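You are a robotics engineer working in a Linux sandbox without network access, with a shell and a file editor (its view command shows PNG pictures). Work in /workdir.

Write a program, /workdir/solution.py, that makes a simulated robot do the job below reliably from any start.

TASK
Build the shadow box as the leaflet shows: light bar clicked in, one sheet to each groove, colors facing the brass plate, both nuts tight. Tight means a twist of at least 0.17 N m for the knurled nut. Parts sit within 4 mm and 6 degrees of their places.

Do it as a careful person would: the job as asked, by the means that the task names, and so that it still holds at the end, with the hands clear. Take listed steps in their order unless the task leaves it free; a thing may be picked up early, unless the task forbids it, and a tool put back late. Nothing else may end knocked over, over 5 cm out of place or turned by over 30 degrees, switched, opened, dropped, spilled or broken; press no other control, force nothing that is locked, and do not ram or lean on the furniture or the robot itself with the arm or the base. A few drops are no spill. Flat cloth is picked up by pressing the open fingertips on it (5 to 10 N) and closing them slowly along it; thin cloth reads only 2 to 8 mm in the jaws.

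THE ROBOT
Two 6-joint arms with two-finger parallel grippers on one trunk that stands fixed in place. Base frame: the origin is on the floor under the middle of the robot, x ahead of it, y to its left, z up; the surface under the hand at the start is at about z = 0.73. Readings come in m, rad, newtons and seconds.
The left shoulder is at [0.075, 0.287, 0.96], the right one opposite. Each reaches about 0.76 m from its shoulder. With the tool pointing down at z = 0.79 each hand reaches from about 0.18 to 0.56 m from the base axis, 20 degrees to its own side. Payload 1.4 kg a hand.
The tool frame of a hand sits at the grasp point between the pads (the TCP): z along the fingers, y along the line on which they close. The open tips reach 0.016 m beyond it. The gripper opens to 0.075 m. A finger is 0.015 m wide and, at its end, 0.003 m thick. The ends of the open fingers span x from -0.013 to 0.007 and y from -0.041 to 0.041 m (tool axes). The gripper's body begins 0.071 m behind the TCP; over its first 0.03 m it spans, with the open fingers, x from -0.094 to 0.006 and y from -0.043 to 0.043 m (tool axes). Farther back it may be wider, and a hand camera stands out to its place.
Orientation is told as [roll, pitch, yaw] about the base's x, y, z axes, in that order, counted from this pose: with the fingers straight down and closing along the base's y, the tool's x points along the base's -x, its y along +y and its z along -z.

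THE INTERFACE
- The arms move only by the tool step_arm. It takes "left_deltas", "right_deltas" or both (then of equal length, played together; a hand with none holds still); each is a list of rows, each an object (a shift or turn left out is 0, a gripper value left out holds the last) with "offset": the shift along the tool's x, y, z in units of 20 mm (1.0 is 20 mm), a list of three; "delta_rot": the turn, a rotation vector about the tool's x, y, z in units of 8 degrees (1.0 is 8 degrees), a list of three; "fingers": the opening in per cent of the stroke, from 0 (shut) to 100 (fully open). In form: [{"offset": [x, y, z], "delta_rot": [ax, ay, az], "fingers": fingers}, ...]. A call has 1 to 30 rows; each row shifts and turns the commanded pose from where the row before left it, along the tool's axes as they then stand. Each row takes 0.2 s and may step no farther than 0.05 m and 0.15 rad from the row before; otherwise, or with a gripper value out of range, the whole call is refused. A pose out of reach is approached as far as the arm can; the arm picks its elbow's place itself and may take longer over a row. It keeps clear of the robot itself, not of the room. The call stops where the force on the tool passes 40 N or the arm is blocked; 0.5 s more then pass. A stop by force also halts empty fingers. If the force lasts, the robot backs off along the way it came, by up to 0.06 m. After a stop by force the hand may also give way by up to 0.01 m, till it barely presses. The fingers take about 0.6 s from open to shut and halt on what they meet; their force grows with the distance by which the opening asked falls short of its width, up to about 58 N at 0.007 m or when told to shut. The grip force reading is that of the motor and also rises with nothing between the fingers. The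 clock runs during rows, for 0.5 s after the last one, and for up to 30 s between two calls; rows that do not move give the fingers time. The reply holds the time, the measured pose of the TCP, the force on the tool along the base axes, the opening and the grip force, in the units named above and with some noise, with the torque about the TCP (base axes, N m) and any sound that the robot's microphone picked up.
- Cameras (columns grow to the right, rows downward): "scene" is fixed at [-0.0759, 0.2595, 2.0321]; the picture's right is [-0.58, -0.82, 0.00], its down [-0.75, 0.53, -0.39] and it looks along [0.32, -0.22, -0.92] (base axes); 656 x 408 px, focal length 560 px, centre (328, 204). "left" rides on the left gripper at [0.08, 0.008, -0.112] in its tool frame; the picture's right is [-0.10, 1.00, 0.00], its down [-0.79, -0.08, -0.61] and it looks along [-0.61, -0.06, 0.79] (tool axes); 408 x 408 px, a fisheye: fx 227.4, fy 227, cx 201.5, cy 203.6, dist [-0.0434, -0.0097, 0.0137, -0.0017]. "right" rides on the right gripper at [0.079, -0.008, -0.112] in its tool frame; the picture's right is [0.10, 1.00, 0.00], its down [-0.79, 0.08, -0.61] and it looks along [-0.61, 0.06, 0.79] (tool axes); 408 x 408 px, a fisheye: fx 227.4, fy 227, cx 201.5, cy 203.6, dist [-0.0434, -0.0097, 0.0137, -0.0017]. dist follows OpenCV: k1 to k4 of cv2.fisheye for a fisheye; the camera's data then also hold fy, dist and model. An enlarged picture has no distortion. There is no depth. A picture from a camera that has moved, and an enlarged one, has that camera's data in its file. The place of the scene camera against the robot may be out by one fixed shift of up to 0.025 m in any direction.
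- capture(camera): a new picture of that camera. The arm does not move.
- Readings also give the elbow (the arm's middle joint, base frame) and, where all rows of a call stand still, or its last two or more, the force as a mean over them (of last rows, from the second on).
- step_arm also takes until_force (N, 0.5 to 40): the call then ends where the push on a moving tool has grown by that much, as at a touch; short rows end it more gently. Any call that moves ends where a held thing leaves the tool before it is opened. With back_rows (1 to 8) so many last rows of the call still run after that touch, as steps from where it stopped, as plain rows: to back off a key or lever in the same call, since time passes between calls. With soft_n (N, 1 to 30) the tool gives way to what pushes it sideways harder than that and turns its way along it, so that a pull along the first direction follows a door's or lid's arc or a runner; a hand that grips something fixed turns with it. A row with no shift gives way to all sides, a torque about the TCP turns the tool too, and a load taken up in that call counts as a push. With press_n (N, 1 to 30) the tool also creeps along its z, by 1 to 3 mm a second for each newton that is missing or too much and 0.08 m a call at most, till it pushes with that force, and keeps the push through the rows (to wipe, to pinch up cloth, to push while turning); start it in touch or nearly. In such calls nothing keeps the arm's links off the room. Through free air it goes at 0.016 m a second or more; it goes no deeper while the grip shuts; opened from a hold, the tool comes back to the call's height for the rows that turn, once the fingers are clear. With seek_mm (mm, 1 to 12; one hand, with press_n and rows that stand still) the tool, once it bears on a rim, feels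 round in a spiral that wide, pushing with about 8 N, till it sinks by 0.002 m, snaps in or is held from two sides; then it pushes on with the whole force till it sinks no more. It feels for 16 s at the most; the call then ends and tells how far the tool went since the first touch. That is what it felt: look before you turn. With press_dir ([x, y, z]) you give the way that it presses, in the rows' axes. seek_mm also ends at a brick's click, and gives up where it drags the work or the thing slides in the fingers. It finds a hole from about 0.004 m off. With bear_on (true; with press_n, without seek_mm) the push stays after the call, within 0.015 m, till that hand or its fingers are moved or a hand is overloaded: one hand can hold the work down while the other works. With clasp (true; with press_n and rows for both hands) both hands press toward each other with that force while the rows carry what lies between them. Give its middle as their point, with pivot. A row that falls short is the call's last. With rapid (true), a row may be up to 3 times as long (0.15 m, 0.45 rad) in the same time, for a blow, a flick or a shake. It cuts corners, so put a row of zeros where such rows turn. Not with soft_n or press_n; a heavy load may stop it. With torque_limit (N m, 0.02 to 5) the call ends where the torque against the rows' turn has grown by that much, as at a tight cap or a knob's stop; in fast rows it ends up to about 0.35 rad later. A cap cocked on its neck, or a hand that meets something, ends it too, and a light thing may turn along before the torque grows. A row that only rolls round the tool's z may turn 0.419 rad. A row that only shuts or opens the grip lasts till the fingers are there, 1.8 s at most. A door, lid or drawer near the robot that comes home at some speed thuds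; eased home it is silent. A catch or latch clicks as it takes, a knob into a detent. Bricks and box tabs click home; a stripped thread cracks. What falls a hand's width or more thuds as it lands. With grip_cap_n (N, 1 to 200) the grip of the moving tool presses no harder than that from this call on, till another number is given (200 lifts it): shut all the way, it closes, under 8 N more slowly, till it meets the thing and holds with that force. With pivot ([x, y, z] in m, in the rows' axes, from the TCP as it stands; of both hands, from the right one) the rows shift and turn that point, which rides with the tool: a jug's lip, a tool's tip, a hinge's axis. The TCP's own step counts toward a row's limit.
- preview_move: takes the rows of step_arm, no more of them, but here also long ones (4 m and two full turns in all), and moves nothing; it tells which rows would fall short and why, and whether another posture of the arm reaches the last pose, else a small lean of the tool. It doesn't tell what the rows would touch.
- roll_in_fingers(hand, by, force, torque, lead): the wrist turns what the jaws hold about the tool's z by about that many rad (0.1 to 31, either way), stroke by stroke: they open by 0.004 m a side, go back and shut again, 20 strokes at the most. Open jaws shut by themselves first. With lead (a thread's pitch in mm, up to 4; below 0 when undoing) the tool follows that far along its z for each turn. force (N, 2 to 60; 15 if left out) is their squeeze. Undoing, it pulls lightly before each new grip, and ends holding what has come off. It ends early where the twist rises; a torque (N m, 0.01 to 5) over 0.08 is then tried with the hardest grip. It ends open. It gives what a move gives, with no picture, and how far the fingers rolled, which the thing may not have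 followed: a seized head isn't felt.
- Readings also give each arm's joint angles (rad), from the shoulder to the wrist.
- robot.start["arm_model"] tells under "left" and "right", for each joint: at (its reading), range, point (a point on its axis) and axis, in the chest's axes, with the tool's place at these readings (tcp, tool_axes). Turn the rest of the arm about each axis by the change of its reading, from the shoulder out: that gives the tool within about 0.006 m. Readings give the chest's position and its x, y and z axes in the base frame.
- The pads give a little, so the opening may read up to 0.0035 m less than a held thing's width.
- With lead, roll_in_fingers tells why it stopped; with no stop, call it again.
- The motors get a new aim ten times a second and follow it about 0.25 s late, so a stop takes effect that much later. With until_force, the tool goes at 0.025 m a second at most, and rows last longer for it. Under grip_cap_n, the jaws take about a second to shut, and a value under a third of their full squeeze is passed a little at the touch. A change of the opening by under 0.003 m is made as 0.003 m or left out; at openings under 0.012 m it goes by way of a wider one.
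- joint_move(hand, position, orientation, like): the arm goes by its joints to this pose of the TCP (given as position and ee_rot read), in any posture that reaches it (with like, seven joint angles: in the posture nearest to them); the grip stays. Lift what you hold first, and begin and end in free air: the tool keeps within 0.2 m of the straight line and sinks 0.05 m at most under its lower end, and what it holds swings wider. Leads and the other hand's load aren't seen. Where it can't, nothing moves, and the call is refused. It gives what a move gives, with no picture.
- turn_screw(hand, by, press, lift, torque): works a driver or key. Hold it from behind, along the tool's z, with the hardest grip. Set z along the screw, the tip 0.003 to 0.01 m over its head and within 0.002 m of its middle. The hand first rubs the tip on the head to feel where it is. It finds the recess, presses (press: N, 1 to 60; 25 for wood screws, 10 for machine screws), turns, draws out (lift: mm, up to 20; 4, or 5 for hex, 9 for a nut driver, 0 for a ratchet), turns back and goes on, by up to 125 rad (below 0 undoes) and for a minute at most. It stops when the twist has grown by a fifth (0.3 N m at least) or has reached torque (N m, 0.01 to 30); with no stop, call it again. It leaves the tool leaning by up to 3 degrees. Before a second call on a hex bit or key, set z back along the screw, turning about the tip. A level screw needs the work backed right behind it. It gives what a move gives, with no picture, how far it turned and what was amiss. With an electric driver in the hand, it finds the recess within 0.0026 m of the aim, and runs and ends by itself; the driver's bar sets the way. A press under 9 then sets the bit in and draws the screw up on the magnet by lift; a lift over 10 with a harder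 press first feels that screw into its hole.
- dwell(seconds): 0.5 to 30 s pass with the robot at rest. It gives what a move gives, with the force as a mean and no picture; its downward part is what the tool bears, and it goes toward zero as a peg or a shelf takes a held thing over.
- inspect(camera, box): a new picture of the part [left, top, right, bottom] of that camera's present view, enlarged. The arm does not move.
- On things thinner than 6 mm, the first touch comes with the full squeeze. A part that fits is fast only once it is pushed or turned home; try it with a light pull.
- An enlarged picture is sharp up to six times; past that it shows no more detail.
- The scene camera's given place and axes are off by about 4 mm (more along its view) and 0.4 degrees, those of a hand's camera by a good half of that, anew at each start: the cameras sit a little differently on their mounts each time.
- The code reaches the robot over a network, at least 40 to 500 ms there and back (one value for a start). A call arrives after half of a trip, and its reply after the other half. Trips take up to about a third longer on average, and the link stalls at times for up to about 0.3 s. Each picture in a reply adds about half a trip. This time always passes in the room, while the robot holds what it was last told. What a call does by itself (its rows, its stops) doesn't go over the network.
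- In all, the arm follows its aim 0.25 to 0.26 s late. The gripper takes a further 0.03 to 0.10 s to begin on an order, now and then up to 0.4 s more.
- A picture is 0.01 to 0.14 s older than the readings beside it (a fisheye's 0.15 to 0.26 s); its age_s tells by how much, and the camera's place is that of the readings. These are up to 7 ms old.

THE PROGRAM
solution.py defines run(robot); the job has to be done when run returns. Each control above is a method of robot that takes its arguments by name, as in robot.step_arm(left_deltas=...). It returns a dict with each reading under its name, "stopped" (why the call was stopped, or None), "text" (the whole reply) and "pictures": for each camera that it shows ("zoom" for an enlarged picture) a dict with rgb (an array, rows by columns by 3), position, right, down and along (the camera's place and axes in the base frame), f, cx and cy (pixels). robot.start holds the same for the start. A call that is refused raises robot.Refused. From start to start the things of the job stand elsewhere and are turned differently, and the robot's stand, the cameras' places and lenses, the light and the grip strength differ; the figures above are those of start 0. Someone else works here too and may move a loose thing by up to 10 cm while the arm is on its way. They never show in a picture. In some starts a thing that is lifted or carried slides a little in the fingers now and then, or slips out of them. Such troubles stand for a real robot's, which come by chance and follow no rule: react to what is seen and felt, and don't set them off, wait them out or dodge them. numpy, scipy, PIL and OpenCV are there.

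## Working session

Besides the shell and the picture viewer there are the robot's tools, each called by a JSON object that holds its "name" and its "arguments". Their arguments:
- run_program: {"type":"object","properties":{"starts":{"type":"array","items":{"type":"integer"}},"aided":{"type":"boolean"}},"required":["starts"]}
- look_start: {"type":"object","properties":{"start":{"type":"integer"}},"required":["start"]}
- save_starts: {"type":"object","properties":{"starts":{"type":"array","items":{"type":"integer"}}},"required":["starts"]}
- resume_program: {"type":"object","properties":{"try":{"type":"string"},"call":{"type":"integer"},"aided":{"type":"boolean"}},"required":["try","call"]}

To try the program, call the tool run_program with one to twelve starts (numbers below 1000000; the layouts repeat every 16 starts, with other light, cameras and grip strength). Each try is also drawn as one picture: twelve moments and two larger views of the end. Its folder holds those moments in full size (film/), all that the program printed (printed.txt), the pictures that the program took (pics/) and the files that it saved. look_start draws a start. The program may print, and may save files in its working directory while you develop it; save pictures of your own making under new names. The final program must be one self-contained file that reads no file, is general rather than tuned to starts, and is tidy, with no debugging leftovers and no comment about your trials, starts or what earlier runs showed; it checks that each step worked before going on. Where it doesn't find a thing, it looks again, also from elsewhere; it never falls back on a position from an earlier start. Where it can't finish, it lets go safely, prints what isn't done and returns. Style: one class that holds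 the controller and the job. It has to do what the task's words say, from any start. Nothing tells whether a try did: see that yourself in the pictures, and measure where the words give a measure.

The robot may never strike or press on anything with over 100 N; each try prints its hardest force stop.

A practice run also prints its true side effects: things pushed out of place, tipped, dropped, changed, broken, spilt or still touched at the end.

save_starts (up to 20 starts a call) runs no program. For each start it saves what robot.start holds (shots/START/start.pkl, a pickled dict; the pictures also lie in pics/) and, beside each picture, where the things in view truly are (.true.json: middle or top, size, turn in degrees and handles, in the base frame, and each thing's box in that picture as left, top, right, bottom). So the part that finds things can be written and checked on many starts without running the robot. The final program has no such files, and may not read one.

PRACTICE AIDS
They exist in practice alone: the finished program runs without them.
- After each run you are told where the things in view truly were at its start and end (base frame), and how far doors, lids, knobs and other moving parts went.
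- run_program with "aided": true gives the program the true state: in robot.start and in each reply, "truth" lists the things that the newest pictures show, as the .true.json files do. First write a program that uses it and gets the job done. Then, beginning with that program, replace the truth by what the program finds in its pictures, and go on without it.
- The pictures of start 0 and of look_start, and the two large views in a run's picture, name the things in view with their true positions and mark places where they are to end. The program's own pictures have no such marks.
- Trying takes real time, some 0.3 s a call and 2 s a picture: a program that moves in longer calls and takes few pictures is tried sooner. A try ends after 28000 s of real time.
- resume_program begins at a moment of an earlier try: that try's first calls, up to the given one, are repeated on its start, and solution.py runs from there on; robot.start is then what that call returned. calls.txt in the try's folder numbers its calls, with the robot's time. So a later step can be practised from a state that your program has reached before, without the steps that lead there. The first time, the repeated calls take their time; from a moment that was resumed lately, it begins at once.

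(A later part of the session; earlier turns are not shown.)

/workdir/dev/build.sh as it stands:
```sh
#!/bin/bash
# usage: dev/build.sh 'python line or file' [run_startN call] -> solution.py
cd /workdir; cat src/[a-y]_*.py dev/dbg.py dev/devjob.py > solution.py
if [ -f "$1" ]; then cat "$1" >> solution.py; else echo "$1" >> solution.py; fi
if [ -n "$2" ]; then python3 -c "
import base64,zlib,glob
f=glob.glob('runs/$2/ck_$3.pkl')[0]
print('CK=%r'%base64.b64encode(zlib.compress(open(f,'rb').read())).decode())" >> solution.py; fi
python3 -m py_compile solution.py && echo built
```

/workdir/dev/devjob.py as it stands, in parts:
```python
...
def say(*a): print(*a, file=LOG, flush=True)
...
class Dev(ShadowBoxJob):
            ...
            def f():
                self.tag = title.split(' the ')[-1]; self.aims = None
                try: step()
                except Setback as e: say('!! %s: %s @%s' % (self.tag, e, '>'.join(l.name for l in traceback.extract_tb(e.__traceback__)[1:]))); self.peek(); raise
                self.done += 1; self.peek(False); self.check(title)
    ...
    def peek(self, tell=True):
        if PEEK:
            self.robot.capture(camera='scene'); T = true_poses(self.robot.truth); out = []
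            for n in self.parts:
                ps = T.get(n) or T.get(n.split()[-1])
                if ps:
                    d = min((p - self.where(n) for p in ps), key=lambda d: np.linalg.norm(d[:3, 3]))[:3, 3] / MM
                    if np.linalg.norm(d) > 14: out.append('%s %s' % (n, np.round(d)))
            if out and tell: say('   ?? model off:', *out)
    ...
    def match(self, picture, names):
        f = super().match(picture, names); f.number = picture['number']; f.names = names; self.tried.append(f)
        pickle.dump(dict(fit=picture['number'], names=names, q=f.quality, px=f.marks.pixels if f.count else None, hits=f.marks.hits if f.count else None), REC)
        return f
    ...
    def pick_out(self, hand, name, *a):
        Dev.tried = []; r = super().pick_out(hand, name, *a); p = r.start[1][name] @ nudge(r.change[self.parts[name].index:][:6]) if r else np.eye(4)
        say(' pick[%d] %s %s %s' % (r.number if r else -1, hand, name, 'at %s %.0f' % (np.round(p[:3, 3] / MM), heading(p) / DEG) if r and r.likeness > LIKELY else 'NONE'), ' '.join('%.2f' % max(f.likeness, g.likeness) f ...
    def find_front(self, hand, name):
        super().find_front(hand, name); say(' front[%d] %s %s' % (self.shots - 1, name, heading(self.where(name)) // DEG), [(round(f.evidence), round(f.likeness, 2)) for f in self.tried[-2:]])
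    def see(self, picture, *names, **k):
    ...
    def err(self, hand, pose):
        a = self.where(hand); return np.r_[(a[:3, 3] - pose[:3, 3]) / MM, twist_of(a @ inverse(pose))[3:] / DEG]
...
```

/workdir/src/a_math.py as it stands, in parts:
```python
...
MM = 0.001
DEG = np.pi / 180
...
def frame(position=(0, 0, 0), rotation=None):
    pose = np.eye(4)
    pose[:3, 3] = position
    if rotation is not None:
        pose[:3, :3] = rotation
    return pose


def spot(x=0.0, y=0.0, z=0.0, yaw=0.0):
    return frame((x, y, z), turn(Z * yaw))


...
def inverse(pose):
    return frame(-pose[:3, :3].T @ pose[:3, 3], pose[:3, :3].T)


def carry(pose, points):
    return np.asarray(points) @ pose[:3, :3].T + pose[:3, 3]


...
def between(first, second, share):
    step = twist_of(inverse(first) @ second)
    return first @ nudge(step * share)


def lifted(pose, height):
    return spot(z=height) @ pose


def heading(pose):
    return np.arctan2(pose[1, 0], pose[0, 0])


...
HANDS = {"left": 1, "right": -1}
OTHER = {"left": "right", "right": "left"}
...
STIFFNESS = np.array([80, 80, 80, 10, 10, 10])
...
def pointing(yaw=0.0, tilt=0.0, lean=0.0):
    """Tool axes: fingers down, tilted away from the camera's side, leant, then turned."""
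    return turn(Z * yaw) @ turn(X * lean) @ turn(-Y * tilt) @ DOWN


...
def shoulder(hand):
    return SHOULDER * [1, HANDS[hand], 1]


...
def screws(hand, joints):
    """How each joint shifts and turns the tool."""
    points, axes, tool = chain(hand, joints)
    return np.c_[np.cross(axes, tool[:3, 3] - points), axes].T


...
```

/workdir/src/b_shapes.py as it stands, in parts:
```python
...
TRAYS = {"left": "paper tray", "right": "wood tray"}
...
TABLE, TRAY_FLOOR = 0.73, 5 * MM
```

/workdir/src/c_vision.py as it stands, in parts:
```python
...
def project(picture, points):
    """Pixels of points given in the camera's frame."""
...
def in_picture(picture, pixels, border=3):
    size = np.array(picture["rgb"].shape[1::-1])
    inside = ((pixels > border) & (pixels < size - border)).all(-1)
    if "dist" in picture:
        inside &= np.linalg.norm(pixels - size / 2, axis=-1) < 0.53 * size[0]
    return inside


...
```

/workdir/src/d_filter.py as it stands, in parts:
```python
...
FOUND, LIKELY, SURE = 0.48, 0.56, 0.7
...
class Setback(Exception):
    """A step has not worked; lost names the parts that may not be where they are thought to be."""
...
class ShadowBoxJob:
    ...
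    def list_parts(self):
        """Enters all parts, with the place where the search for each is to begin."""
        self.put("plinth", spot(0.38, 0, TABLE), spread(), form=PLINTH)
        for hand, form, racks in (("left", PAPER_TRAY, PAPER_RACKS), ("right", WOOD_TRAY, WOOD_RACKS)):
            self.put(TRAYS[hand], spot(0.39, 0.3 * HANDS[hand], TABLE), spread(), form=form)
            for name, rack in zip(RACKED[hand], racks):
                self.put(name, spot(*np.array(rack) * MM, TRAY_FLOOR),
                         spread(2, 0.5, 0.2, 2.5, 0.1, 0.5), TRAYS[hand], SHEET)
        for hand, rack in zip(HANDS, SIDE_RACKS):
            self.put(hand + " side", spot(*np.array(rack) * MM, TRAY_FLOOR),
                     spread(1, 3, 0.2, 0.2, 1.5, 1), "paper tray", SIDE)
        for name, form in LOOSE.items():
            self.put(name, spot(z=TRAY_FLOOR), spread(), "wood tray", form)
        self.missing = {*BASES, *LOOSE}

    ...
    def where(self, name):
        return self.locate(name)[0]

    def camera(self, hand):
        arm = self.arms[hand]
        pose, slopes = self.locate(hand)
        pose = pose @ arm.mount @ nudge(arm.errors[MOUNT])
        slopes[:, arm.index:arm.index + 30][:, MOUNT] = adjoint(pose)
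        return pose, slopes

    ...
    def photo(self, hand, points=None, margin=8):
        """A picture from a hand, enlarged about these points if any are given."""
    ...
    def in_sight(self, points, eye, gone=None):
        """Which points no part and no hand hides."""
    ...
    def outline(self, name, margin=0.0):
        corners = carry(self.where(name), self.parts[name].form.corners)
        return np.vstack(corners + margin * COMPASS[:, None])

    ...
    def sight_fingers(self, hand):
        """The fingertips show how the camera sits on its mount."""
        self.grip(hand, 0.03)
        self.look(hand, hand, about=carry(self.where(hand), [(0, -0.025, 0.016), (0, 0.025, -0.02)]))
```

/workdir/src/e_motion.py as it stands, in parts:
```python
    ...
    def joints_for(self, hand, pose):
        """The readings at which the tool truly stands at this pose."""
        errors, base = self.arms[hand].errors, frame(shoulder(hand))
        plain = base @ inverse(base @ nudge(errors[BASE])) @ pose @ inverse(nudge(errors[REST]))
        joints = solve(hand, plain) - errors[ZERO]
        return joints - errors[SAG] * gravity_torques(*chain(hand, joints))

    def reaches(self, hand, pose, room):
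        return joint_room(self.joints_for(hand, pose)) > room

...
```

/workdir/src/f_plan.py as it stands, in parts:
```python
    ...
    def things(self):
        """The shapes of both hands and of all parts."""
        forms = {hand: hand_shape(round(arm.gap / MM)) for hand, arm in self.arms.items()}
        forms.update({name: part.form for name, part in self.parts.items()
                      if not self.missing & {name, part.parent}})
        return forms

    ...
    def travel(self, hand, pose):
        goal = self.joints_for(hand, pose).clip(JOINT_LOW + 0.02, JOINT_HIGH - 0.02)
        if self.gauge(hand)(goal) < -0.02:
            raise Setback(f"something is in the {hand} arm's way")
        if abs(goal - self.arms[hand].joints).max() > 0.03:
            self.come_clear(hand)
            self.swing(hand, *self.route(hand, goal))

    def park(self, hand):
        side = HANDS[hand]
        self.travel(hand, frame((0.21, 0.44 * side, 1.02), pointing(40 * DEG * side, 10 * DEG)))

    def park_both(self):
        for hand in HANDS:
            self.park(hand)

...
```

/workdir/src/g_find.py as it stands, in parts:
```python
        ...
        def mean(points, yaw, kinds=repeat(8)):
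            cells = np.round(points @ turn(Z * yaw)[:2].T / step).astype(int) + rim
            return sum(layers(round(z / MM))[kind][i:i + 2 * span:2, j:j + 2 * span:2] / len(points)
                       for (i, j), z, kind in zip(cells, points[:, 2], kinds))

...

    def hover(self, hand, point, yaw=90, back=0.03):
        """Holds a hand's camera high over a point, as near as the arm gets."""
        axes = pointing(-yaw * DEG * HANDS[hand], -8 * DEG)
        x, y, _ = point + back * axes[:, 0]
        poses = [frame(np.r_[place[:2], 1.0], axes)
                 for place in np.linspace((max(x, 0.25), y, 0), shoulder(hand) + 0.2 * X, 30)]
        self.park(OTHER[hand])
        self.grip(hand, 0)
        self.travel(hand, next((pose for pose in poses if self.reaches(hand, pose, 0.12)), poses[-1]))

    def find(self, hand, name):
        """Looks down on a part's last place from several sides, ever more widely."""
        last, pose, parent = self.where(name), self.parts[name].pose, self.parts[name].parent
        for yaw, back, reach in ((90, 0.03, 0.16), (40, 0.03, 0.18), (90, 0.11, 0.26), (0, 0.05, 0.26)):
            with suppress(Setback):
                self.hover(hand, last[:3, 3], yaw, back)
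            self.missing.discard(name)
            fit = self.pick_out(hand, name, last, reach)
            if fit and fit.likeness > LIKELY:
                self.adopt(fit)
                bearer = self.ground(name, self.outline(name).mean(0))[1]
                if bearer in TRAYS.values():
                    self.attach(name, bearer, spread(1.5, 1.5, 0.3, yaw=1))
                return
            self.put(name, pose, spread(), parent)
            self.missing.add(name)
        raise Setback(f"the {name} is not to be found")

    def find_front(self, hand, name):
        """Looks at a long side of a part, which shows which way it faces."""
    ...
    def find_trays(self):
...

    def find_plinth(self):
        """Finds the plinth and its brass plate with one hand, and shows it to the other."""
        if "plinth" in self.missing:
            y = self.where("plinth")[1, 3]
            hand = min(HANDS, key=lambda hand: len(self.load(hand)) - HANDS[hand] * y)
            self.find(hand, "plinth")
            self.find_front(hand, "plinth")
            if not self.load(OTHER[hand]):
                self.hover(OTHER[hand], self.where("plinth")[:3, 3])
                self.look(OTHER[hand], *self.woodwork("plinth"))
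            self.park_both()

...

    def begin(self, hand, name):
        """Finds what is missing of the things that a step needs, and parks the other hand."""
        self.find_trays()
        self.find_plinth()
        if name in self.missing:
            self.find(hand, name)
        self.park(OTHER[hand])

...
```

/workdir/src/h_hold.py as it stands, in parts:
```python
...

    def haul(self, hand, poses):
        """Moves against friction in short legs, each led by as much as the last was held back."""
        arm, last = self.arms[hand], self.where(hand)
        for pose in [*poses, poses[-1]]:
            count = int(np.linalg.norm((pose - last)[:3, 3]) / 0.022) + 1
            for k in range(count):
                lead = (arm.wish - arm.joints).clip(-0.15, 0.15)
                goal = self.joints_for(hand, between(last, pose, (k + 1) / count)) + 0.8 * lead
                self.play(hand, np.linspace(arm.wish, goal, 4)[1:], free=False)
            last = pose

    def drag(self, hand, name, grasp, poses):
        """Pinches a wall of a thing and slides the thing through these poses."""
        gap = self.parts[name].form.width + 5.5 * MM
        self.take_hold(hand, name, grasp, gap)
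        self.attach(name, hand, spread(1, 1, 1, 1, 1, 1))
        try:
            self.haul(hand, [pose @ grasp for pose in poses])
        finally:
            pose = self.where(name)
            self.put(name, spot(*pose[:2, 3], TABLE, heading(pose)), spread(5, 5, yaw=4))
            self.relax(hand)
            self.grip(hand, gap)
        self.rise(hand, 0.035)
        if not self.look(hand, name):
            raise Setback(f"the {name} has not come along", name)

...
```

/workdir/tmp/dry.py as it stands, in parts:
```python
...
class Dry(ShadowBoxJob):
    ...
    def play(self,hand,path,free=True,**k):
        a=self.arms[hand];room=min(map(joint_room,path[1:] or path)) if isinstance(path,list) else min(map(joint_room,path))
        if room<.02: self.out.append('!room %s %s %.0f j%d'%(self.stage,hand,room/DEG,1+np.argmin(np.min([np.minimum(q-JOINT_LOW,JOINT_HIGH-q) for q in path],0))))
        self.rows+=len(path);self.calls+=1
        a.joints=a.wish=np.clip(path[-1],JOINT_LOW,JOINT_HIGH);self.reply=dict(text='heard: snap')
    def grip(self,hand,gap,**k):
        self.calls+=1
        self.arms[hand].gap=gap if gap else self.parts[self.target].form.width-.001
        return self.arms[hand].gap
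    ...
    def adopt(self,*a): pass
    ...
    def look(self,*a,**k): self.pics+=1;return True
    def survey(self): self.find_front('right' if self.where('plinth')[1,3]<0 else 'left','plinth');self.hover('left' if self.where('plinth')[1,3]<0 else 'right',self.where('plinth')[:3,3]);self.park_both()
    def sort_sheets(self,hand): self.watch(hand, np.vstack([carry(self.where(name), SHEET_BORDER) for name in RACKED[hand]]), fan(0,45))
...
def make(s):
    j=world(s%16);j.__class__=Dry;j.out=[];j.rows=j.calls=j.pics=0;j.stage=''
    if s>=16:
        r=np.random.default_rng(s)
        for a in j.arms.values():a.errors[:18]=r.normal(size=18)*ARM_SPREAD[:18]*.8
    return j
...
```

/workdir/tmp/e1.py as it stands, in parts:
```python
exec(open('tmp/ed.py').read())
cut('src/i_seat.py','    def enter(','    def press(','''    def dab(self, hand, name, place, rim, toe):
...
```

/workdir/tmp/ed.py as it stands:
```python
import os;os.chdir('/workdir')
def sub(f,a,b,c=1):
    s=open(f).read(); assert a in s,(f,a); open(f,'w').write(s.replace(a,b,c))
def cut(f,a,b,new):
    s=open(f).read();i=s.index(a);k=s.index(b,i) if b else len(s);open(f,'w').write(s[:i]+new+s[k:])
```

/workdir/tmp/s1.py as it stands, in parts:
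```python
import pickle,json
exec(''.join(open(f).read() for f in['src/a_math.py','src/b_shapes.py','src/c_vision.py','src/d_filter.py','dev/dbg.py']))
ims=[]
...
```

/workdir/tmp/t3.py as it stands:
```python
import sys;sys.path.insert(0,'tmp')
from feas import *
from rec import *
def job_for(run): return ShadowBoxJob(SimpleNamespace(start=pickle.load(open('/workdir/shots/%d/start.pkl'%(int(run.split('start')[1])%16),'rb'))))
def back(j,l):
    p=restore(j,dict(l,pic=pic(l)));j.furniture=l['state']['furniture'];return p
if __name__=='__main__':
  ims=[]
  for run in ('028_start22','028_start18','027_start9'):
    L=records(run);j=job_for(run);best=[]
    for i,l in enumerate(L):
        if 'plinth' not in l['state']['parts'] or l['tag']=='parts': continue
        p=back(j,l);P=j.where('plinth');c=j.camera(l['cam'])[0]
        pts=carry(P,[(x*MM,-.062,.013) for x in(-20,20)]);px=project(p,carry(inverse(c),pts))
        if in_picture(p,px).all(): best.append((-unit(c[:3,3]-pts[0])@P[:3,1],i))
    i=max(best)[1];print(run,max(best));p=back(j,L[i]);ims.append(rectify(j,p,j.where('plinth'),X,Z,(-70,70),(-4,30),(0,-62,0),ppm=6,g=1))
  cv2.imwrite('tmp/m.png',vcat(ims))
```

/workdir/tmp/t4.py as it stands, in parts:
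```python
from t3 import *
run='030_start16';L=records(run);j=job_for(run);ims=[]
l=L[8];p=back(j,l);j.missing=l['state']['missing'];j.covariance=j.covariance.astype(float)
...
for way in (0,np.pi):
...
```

View /workdir/tmp/m.png

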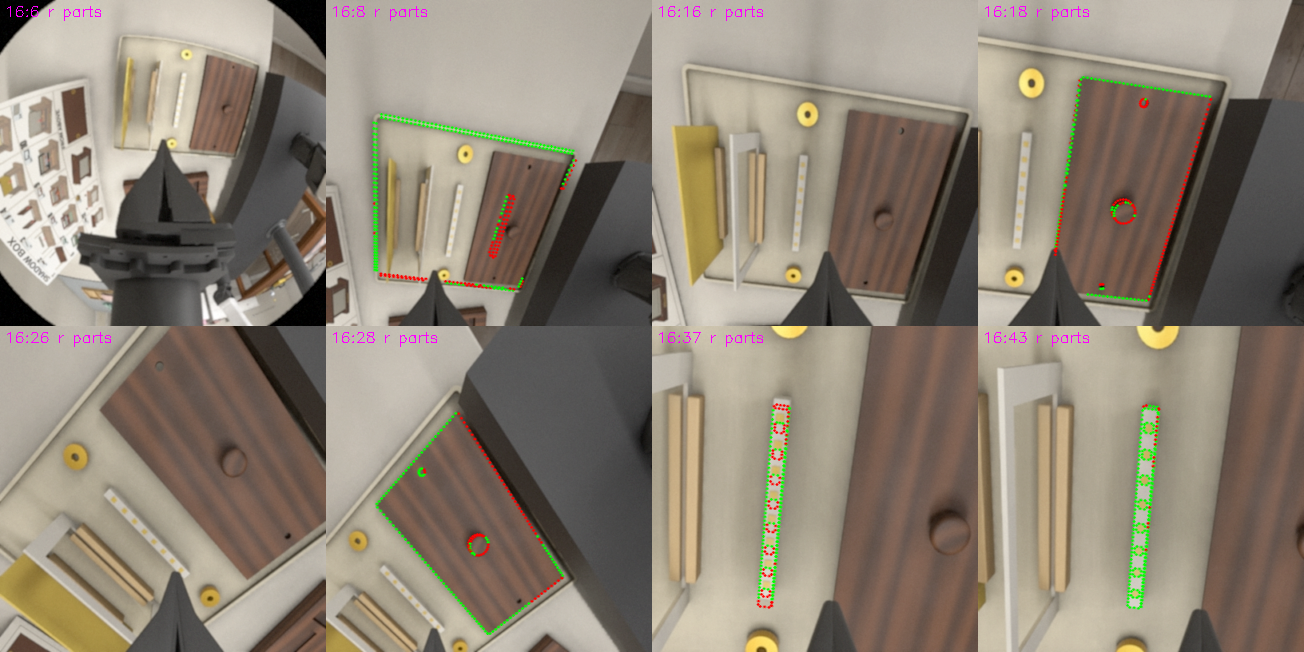

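```bash
cd /workdir; python3 tmp/t4.py
```

```text
[ 333. -339.  730.] [ -0.  -0. -92.]
0 0.59 0.58 81 s3.2 [ 268.8 -321.2  730. ] [  0.   -0.  -91.4] [ 386.8 -391.  1121.5] [   5.44 -164.78  -46.44] 0.1s
0 0.61 0.61 86 s2.4 [ 282.3 -338.   730. ] [  0.    -0.   -91.64] [ 389.5 -391.9 1125.3] [   5.84 -167.05  -43.36] 0.1s
0 0.57 0.55 76 s2.4 [ 306.4 -313.9  730. ] [ -0.    -0.   -92.87] [ 390.2 -391.5 1126.3] [   6.43 -169.04  -48.7 ] 0.1s
0 0.61 0.60 93 s2.3 [ 284.7 -337.6  730. ] [  0.    -0.   -91.94] [ 391.2 -392.3 1119.2] [   5.54 -167.15  -44.02] 0.1s
0 0.62 0.62 93 s2.4 [ 288.1 -349.9  730. ] [  0.    -0.   -91.94] [ 390.2 -392.6 1130.3] [   6.06 -168.61  -41.3 ] 0.1s
3.141592653589793 0.70 0.66 94 s2.4 [ 287.  -330.4  730. ] [-0.   -0.   88.04] [ 389.7 -391.7 1124.3] [   5.9  -167.35  -44.91] 0.1s
3.141592653589793 0.65 0.60 78 s2.4 [ 304.9 -315.1  730. ] [-0.    0.   87.21] [ 390.4 -391.5 1125.6] [   6.39 -168.91  -48.38] 0.1s
3.141592653589793 0.70 0.66 91 s2.4 [ 283.  -342.1  730. ] [-0.   -0.   88.33] [ 389.4 -392.3 1126.7] [   5.8  -167.31  -42.64] 0.1s
3.141592653589793 0.63 0.60 73 s2.2 [ 290.2 -333.   730. ] [-0.  -0.  88.1] [ 389.7 -391.7 1124.7] [   5.9  -167.38  -44.39] 0.1s
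3.141592653589793 0.63 0.60 73 s2.2 [ 290.2 -333.   730. ] [-0.  -0.  88.1] [ 389.7 -391.7 1124.7] [   5.9  -167.38  -44.39] 0.1s
```

View /workdir/tmp/m.png

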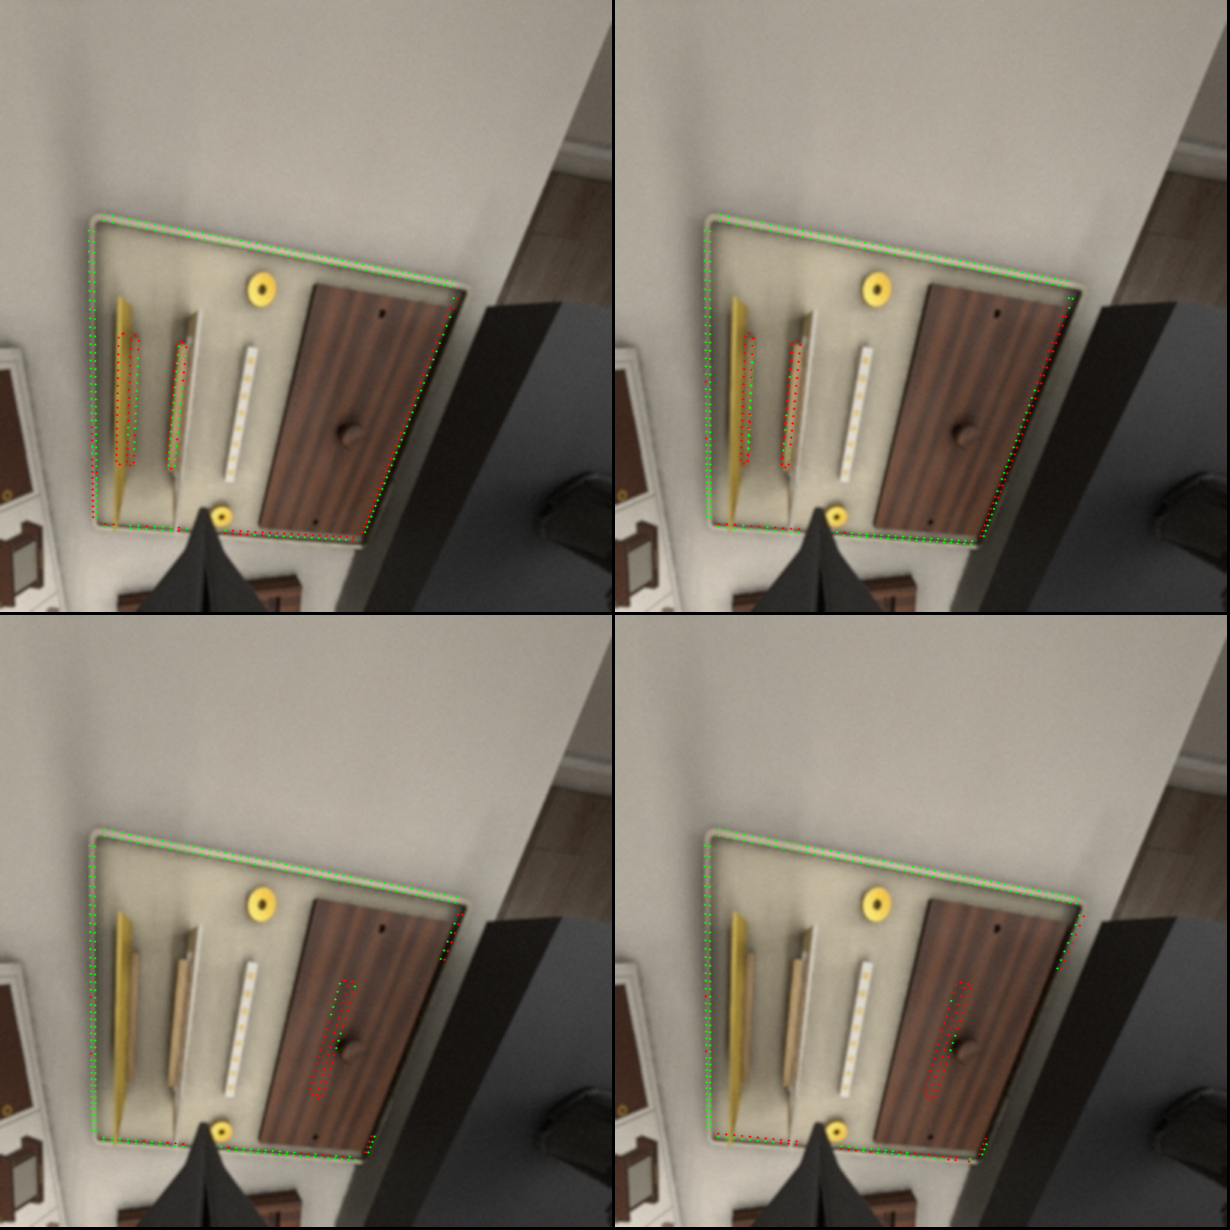

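```bash
cd /workdir; cat > tmp/e2.py <<'EOF'
exec(open('tmp/ed.py').read())
cut('src/g_find.py','    def hover(','    def find(','''    def hover(self, hand, point, yaw=90, back=0.03):
        """Holds a hand's camera high over a point, as near as the arm gets."""
        self.park(OTHER[hand])
        self.grip(hand, 0)
        for share, height, tilt in product(np.linspace(0, 0.6, 16), (1.0, 0.96), (-8, 2)):
            axes = pointing(-yaw * DEG * HANDS[hand], tilt * DEG)
            place = np.maximum(point + back * axes[:, 0], (0.25, -1, height))
            pose = frame(place + share * (shoulder(hand) + 0.2 * X - place) * (1, 1, 0), axes)
            if self.reaches(hand, pose, 0.1):
                return self.travel(hand, pose)
        raise Setback(f"the {hand} arm does not reach there")

''')
cut('src/g_find.py','    def find_plinth(','    def begin(','''    def nearer_hand(self, name):
        """The hand that is nearer to a part, a free one first."""
        y = self.where(name)[1, 3]
        return min(HANDS, key=lambda hand: len(self.load(hand)) - HANDS[hand] * y)

    def find_plinth(self):
        if "plinth" in self.missing:
            hand = self.nearer_hand("plinth")
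            self.find(hand, "plinth")
            self.find_front(hand, "plinth")
            self.park(hand)

    def share_plinth(self, hand):
        """Shows a hand the plinth that the other has found, which ties the arms together."""
        for yaw in (90, 40, 0):
            self.hover(hand, self.where("plinth")[:3, 3], yaw)
            fits = [self.match(self.photo(hand, self.outline("plinth", margin)), ["plinth"])
                    for margin in (0.06, 0.04, 0.02)]
            fit = max(fits, key=lambda fit: fit.likeness)
            if fit.likeness > LIKELY:
                return self.adopt(fit)
        raise Setback(f"the {hand} camera does not see the plinth", "plinth")

    def survey(self):
        """Finds all things, first the plinth, whose clear edges show best how the arms err."""
        for hand in HANDS:
            self.sight_fingers(hand)
            self.park(hand)
        self.find("right", "plinth")
        self.share_plinth("left")
        self.find_trays()
        x, y, _ = self.middle = np.mean([self.where(tray)[:3, 3] for tray in TRAYS.values()], 0)
        self.furniture["leaflet"] = [(x + 0.225, y - 0.3, 0), (x + 0.5, y + 0.3, 1.0)]
        self.park_both()
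        self.find_front(self.nearer_hand("plinth"), "plinth")

''')
cut('src/h_hold.py','    def haul(','    def drag(','''    def haul(self, hand, poses):
        """Moves against friction in short legs, each led by the level force that the last took."""
        arm, last = self.arms[hand], self.where(hand)
        for pose in [*poses, poses[-1]]:
            count = int(np.linalg.norm((pose - last)[:3, 3]) / 0.022) + 1
            for k in range(count):
                give = (screws(hand, arm.joints) / STIFFNESS).T
                load = np.linalg.lstsq(give, arm.wish - arm.joints, rcond=1e-3)[0]
                lead = (give @ (load * (1, 1, 0, 1, 1, 1))).clip(-0.15, 0.15)
                goal = self.joints_for(hand, lifted(between(last, pose, (k + 1) / count), MM))
                self.play(hand, np.linspace(arm.wish, goal + 0.8 * lead, 4)[1:], free=False)
            last = pose

''')
sub('tmp/dry.py',"def survey(self): self.find_front('right' if self.where('plinth')[1,3]<0 else 'left','plinth');self.hover('left' if self.where('plinth')[1,3]<0 else 'right',self.where('plinth')[:3,3]);self.park_both()",
"def survey(self): [self.hover(h,self.where('plinth')[:3,3]) for h in HANDS];self.park_both();self.find_front(self.nearer_hand('plinth'),'plinth')")
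EOF
python3 tmp/e2.py; cat > tmp/t5.py <<'EOF'
from dry import *
for s in range(16):
    j=make(s);o=[]
    for h,n,pt in (('right','plinth',np.array([.38,0,.73])),('left','plinth',None),('left','paper tray',np.array([.39,.3,.73])),('right','wood tray',np.array([.39,-.3,.73]))):
        j.travel=lambda h,p:setattr(j.arms[h],'joints',j.joints_for(h,p))
        j.arms[h].gap=0;j.grip=lambda *a:0
        j.hover(h,j.where(n)[:3,3] if pt is None else pt)
        pts=carry(j.where(n),j.parts[n].form.skin);pts=pts[abs(pts[:,2]-(.756 if n=='plinth' else .742))<.001];c=j.camera(h)[0]
        px=project(j.lenses[h],carry(inverse(c),pts))
        o.append('%s %s %.2f/%.2f'%(h[0],np.round(j.where(h)[:3,3]/MM).astype(int),in_picture(j.lenses[h],px,16).mean(),j.in_sight(pts,c[:3,3]).mean()))
    print(s,np.round(j.where('plinth')[:2,3]/MM),[round(heading(j.where(t))/DEG) for t in TRAYS.values()],*o,sep=' | ')
EOF
python3 tmp/t5.py
```

```text
0 | [324. -66.] | [-90, -92] | r [370 -52 960] 1.00/0.99 | l [319  -9 960] 1.00/1.00 | l [ 390  330 1000] 1.00/0.67 | r [ 390 -330 1000] 1.00/0.98
1 | [403. -30.] | [-87, -90] | r [370 -52 960] 1.00/0.99 | l [380  48 960] 1.00/0.91 | l [ 390  330 1000] 1.00/0.52 | r [ 390 -330 1000] 1.00/0.76
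2 | [332. -71.] | [-90, -89] | r [370 -52 960] 0.99/1.00 | l [323   0 960] 1.00/0.97 | l [ 390  330 1000] 1.00/0.60 | r [ 390 -330 1000] 1.00/0.98
3 | [367. -42.] | [-90, -90] | r [370 -52 960] 1.00/1.00 | l [354  25 960] 1.00/0.95 | l [ 390  330 1000] 1.00/0.60 | r [ 390 -330 1000] 1.00/0.79
4 | [405.   1.] | [-90, -90] | r [370 -52 960] 1.00/0.98 | l [388  63 960] 1.00/0.91 | l [ 390  330 1000] 1.00/0.67 | r [ 390 -330 1000] 1.00/0.76
5 | [ 320. -131.] | [-90, -90] | r [370 -52 960] 0.89/1.00 | l [306  -5 960] 1.00/0.84 | l [ 390  330 1000] 1.00/0.57 | r [ 390 -330 1000] 0.90/0.79
6 | [401.  11.] | [-90, -89] | r [370 -52 960] 1.00/0.94 | l [390  62 960] 1.00/0.99 | l [ 390  330 1000] 1.00/0.55 | r [ 390 -330 1000] 1.00/0.76
7 | [451. -71.] | [-86, -90] | r [370 -52 960] 1.00/0.99 | l [390  68 960] 1.00/0.80 | l [ 390  330 1000] 1.00/0.45 | r [ 390 -330 1000] 1.00/0.81
8 | [328. -25.] | [-89, -90] | r [370 -52 960] 1.00/0.99 | l [328   5 960] 1.00/0.96 | l [ 390  330 1000] 1.00/0.74 | r [ 390 -330 1000] 1.00/0.74
9 | [303.  10.] | [-90, -90] | r [370 -52 960] 1.00/1.00 | l [303  40 960] 1.00/1.00 | l [ 390  330 1000] 1.00/0.64 | r [ 390 -330 1000] 1.00/0.98
10 | [480. -45.] | [-90, -90] | r [370 -52 960] 1.00/0.98 | l [410  86 960] 1.00/0.85 | l [ 390  330 1000] 1.00/0.57 | r [ 390 -330 1000] 1.00/0.79
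11 | [460.  80.] | [-90, -90] | r [370 -52 960] 1.00/0.94 | l [436 133 960] 1.00/0.99 | l [ 390  330 1000] 1.00/0.60 | r [ 390 -330 1000] 1.00/0.60
12 | [488. -68.] | [-90, -90] | r [370 -52 960] 1.00/1.00 | l [406  84 960] 1.00/0.90 | l [ 390  330 1000] 1.00/0.50 | r [ 390 -330 1000] 1.00/0.81
13 | [424. -90.] | [-90, -90] | r [370 -52 960] 0.98/1.00 | l [372  55 960] 1.00/0.73 | l [ 390  330 1000] 1.00/0.50 | r [ 390 -330 1000] 1.00/0.81
14 | [379.  -6.] | [-89, -90] | r [370 -52 960] 1.00/0.99 | l [369  46 960] 1.00/0.99 | l [ 390  330 1000] 1.00/0.67 | r [ 390 -330 1000] 1.00/0.64
15 | [366. -26.] | [-90, -89] | r [370 -52 960] 1.00/0.98 | l [358  28 960] 1.00/0.91 | l [ 390  330 1000] 1.00/0.45 | r [ 390 -330 1000] 1.00/0.67
```

```bash
cd /workdir; python3 - <<'EOF'
exec(open('tmp/ed.py').read())
sub('dev/devjob.py',"""' '.join('%.2f' % max(f.likeness, g.likeness) for f, g in zip(self.tried[::2], self.tried[1::2]))); return r""","""' '.join('%.2f' % max(f.likeness, g.likeness) for f, g in zip(self.tried[::2], self.tried[1::2])), *['ev %.0f/%.0f' % (f.evidence, g.evidence) for f, g in zip(self.tried[::2], self.tried[1::2]) if r is f or r is g]); return r
    def share_plinth(self, hand):
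        Dev.tried = []; super().share_plinth(hand); say(' share[%d]' % (self.shots - 1), ' '.join('%.2f/s%.1f' % (f.likeness, f.surprise) for f in self.tried))""")
sub('dev/devjob.py',"[(round(f.evidence), round(f.likeness, 2)) for f in self.tried[-2:]]","*['%.0f/%.2f' % (f.evidence, f.likeness) for f in self.tried[-2:]]")
sub('dev/devjob.py',"for n in self.parts:\n                ps","for n in self.things().keys() - HANDS.keys():\n                ps")
sub('src/d_filter.py',"spot(0.39, 0.3 * HANDS[hand], TABLE)","spot(0.39, 0.3 * HANDS[hand], TABLE, -np.pi / 2)")
EOF
dev/build.sh ''
```

```text
built
```

{"name": "run_program", "arguments": {"starts": [16], "aided": true}}

```text
start 16: the program ran to its end; ended at 1079 s after 641 calls; force stops 0; side effects: shadow lid is still touched; picture: runs/031_start16/film.png
truly, at the start (base frame, m): shadow box plinth middle [0.324, -0.066, 0.813], turned -170.0 degrees; grooved side middle [0.235, 0.145, 0.801], turned -90.0 degrees; grooved side middle [0.385, 0.145, 0.801], turned -90.0 degrees; rabbit paper-cut middle [0.312, 0.278, 0.791], turned -90.0 degrees; cat paper-cut middle [0.436, 0.278, 0.791], turned -90.0 degrees; squirrel paper-cut middle [0.188, 0.278, 0.791], turned -90.0 degrees; fir paper-cut middle [0.374, 0.278, 0.791], turned -90.0 degrees; moon paper-cut middle [0.249, 0.278, 0.791], turned -90.0 degrees; front pane middle [0.385, -0.33, 0.791], turned -92.0 degrees; back board middle [0.433, -0.332, 0.791], turned -92.0 degrees; shadow box lid middle [0.222, -0.324, 0.753], turned -92.0 degrees; light bar middle [0.329, -0.328, 0.744], turned -92.0 degrees; knurled nut middle [0.333, -0.227, 0.742], turned 88.0 degrees; knurled nut middle [0.326, -0.429, 0.742], turned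 88.0 degrees; woodwork tray middle [0.305, -0.327, 0.742], turned -92.0 degrees; paper-cut tray middle [0.31, 0.24, 0.742], turned -90.0 degrees
truly, at the end (base frame, m): shadow box plinth middle [0.292, -0.027, 0.813], turned -89.0 degrees; grooved side middle [0.29, 0.051, 0.805], turned -89.0 degrees; grooved side middle [0.294, -0.105, 0.805], turned 92.0 degrees; rabbit paper-cut middle [0.263, -0.028, 0.813], turned -88.0 degrees; cat paper-cut middle [0.278, -0.026, 0.813], turned -88.0 degrees; squirrel paper-cut middle [0.292, -0.027, 0.813], turned -88.0 degrees; fir paper-cut middle [0.306, -0.026, 0.813], turned -88.0 degrees; moon paper-cut middle [0.32, -0.028, 0.813], turned -88.0 degrees; front pane middle [0.25, -0.027, 0.813], turned -89.0 degrees; back board middle [0.333, -0.024, 0.813], turned -88.0 degrees; shadow box lid middle [0.294, -0.033, 0.919], turned -80.0 degrees; knurled nut middle [0.333, -0.227, 0.742], turned 88.0 degrees; paper-cut tray middle [0.337, 0.239, 0.742], turned -89.0 degrees; shadow box leaflet middle [0.608, -0.153, 0.863], turned -87.0 degrees; woodwork tray middle [0.305, -0.327, 0.742], turned -92.0 degrees
Setback: the front pane is not in its place.
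Setback: the lid is not seen over its place.
Setback: the lid is not seen over its place.
Setback: the lid is not seen over its place.
Setback: the lid is not seen over its place.
Setback: the lid is not seen over its place.
Not done: put on the lid, start the right nut, run down the right nut, start the left nut, tighten the left nut, tighten the right nut, check the left nut, put the trays back.
```

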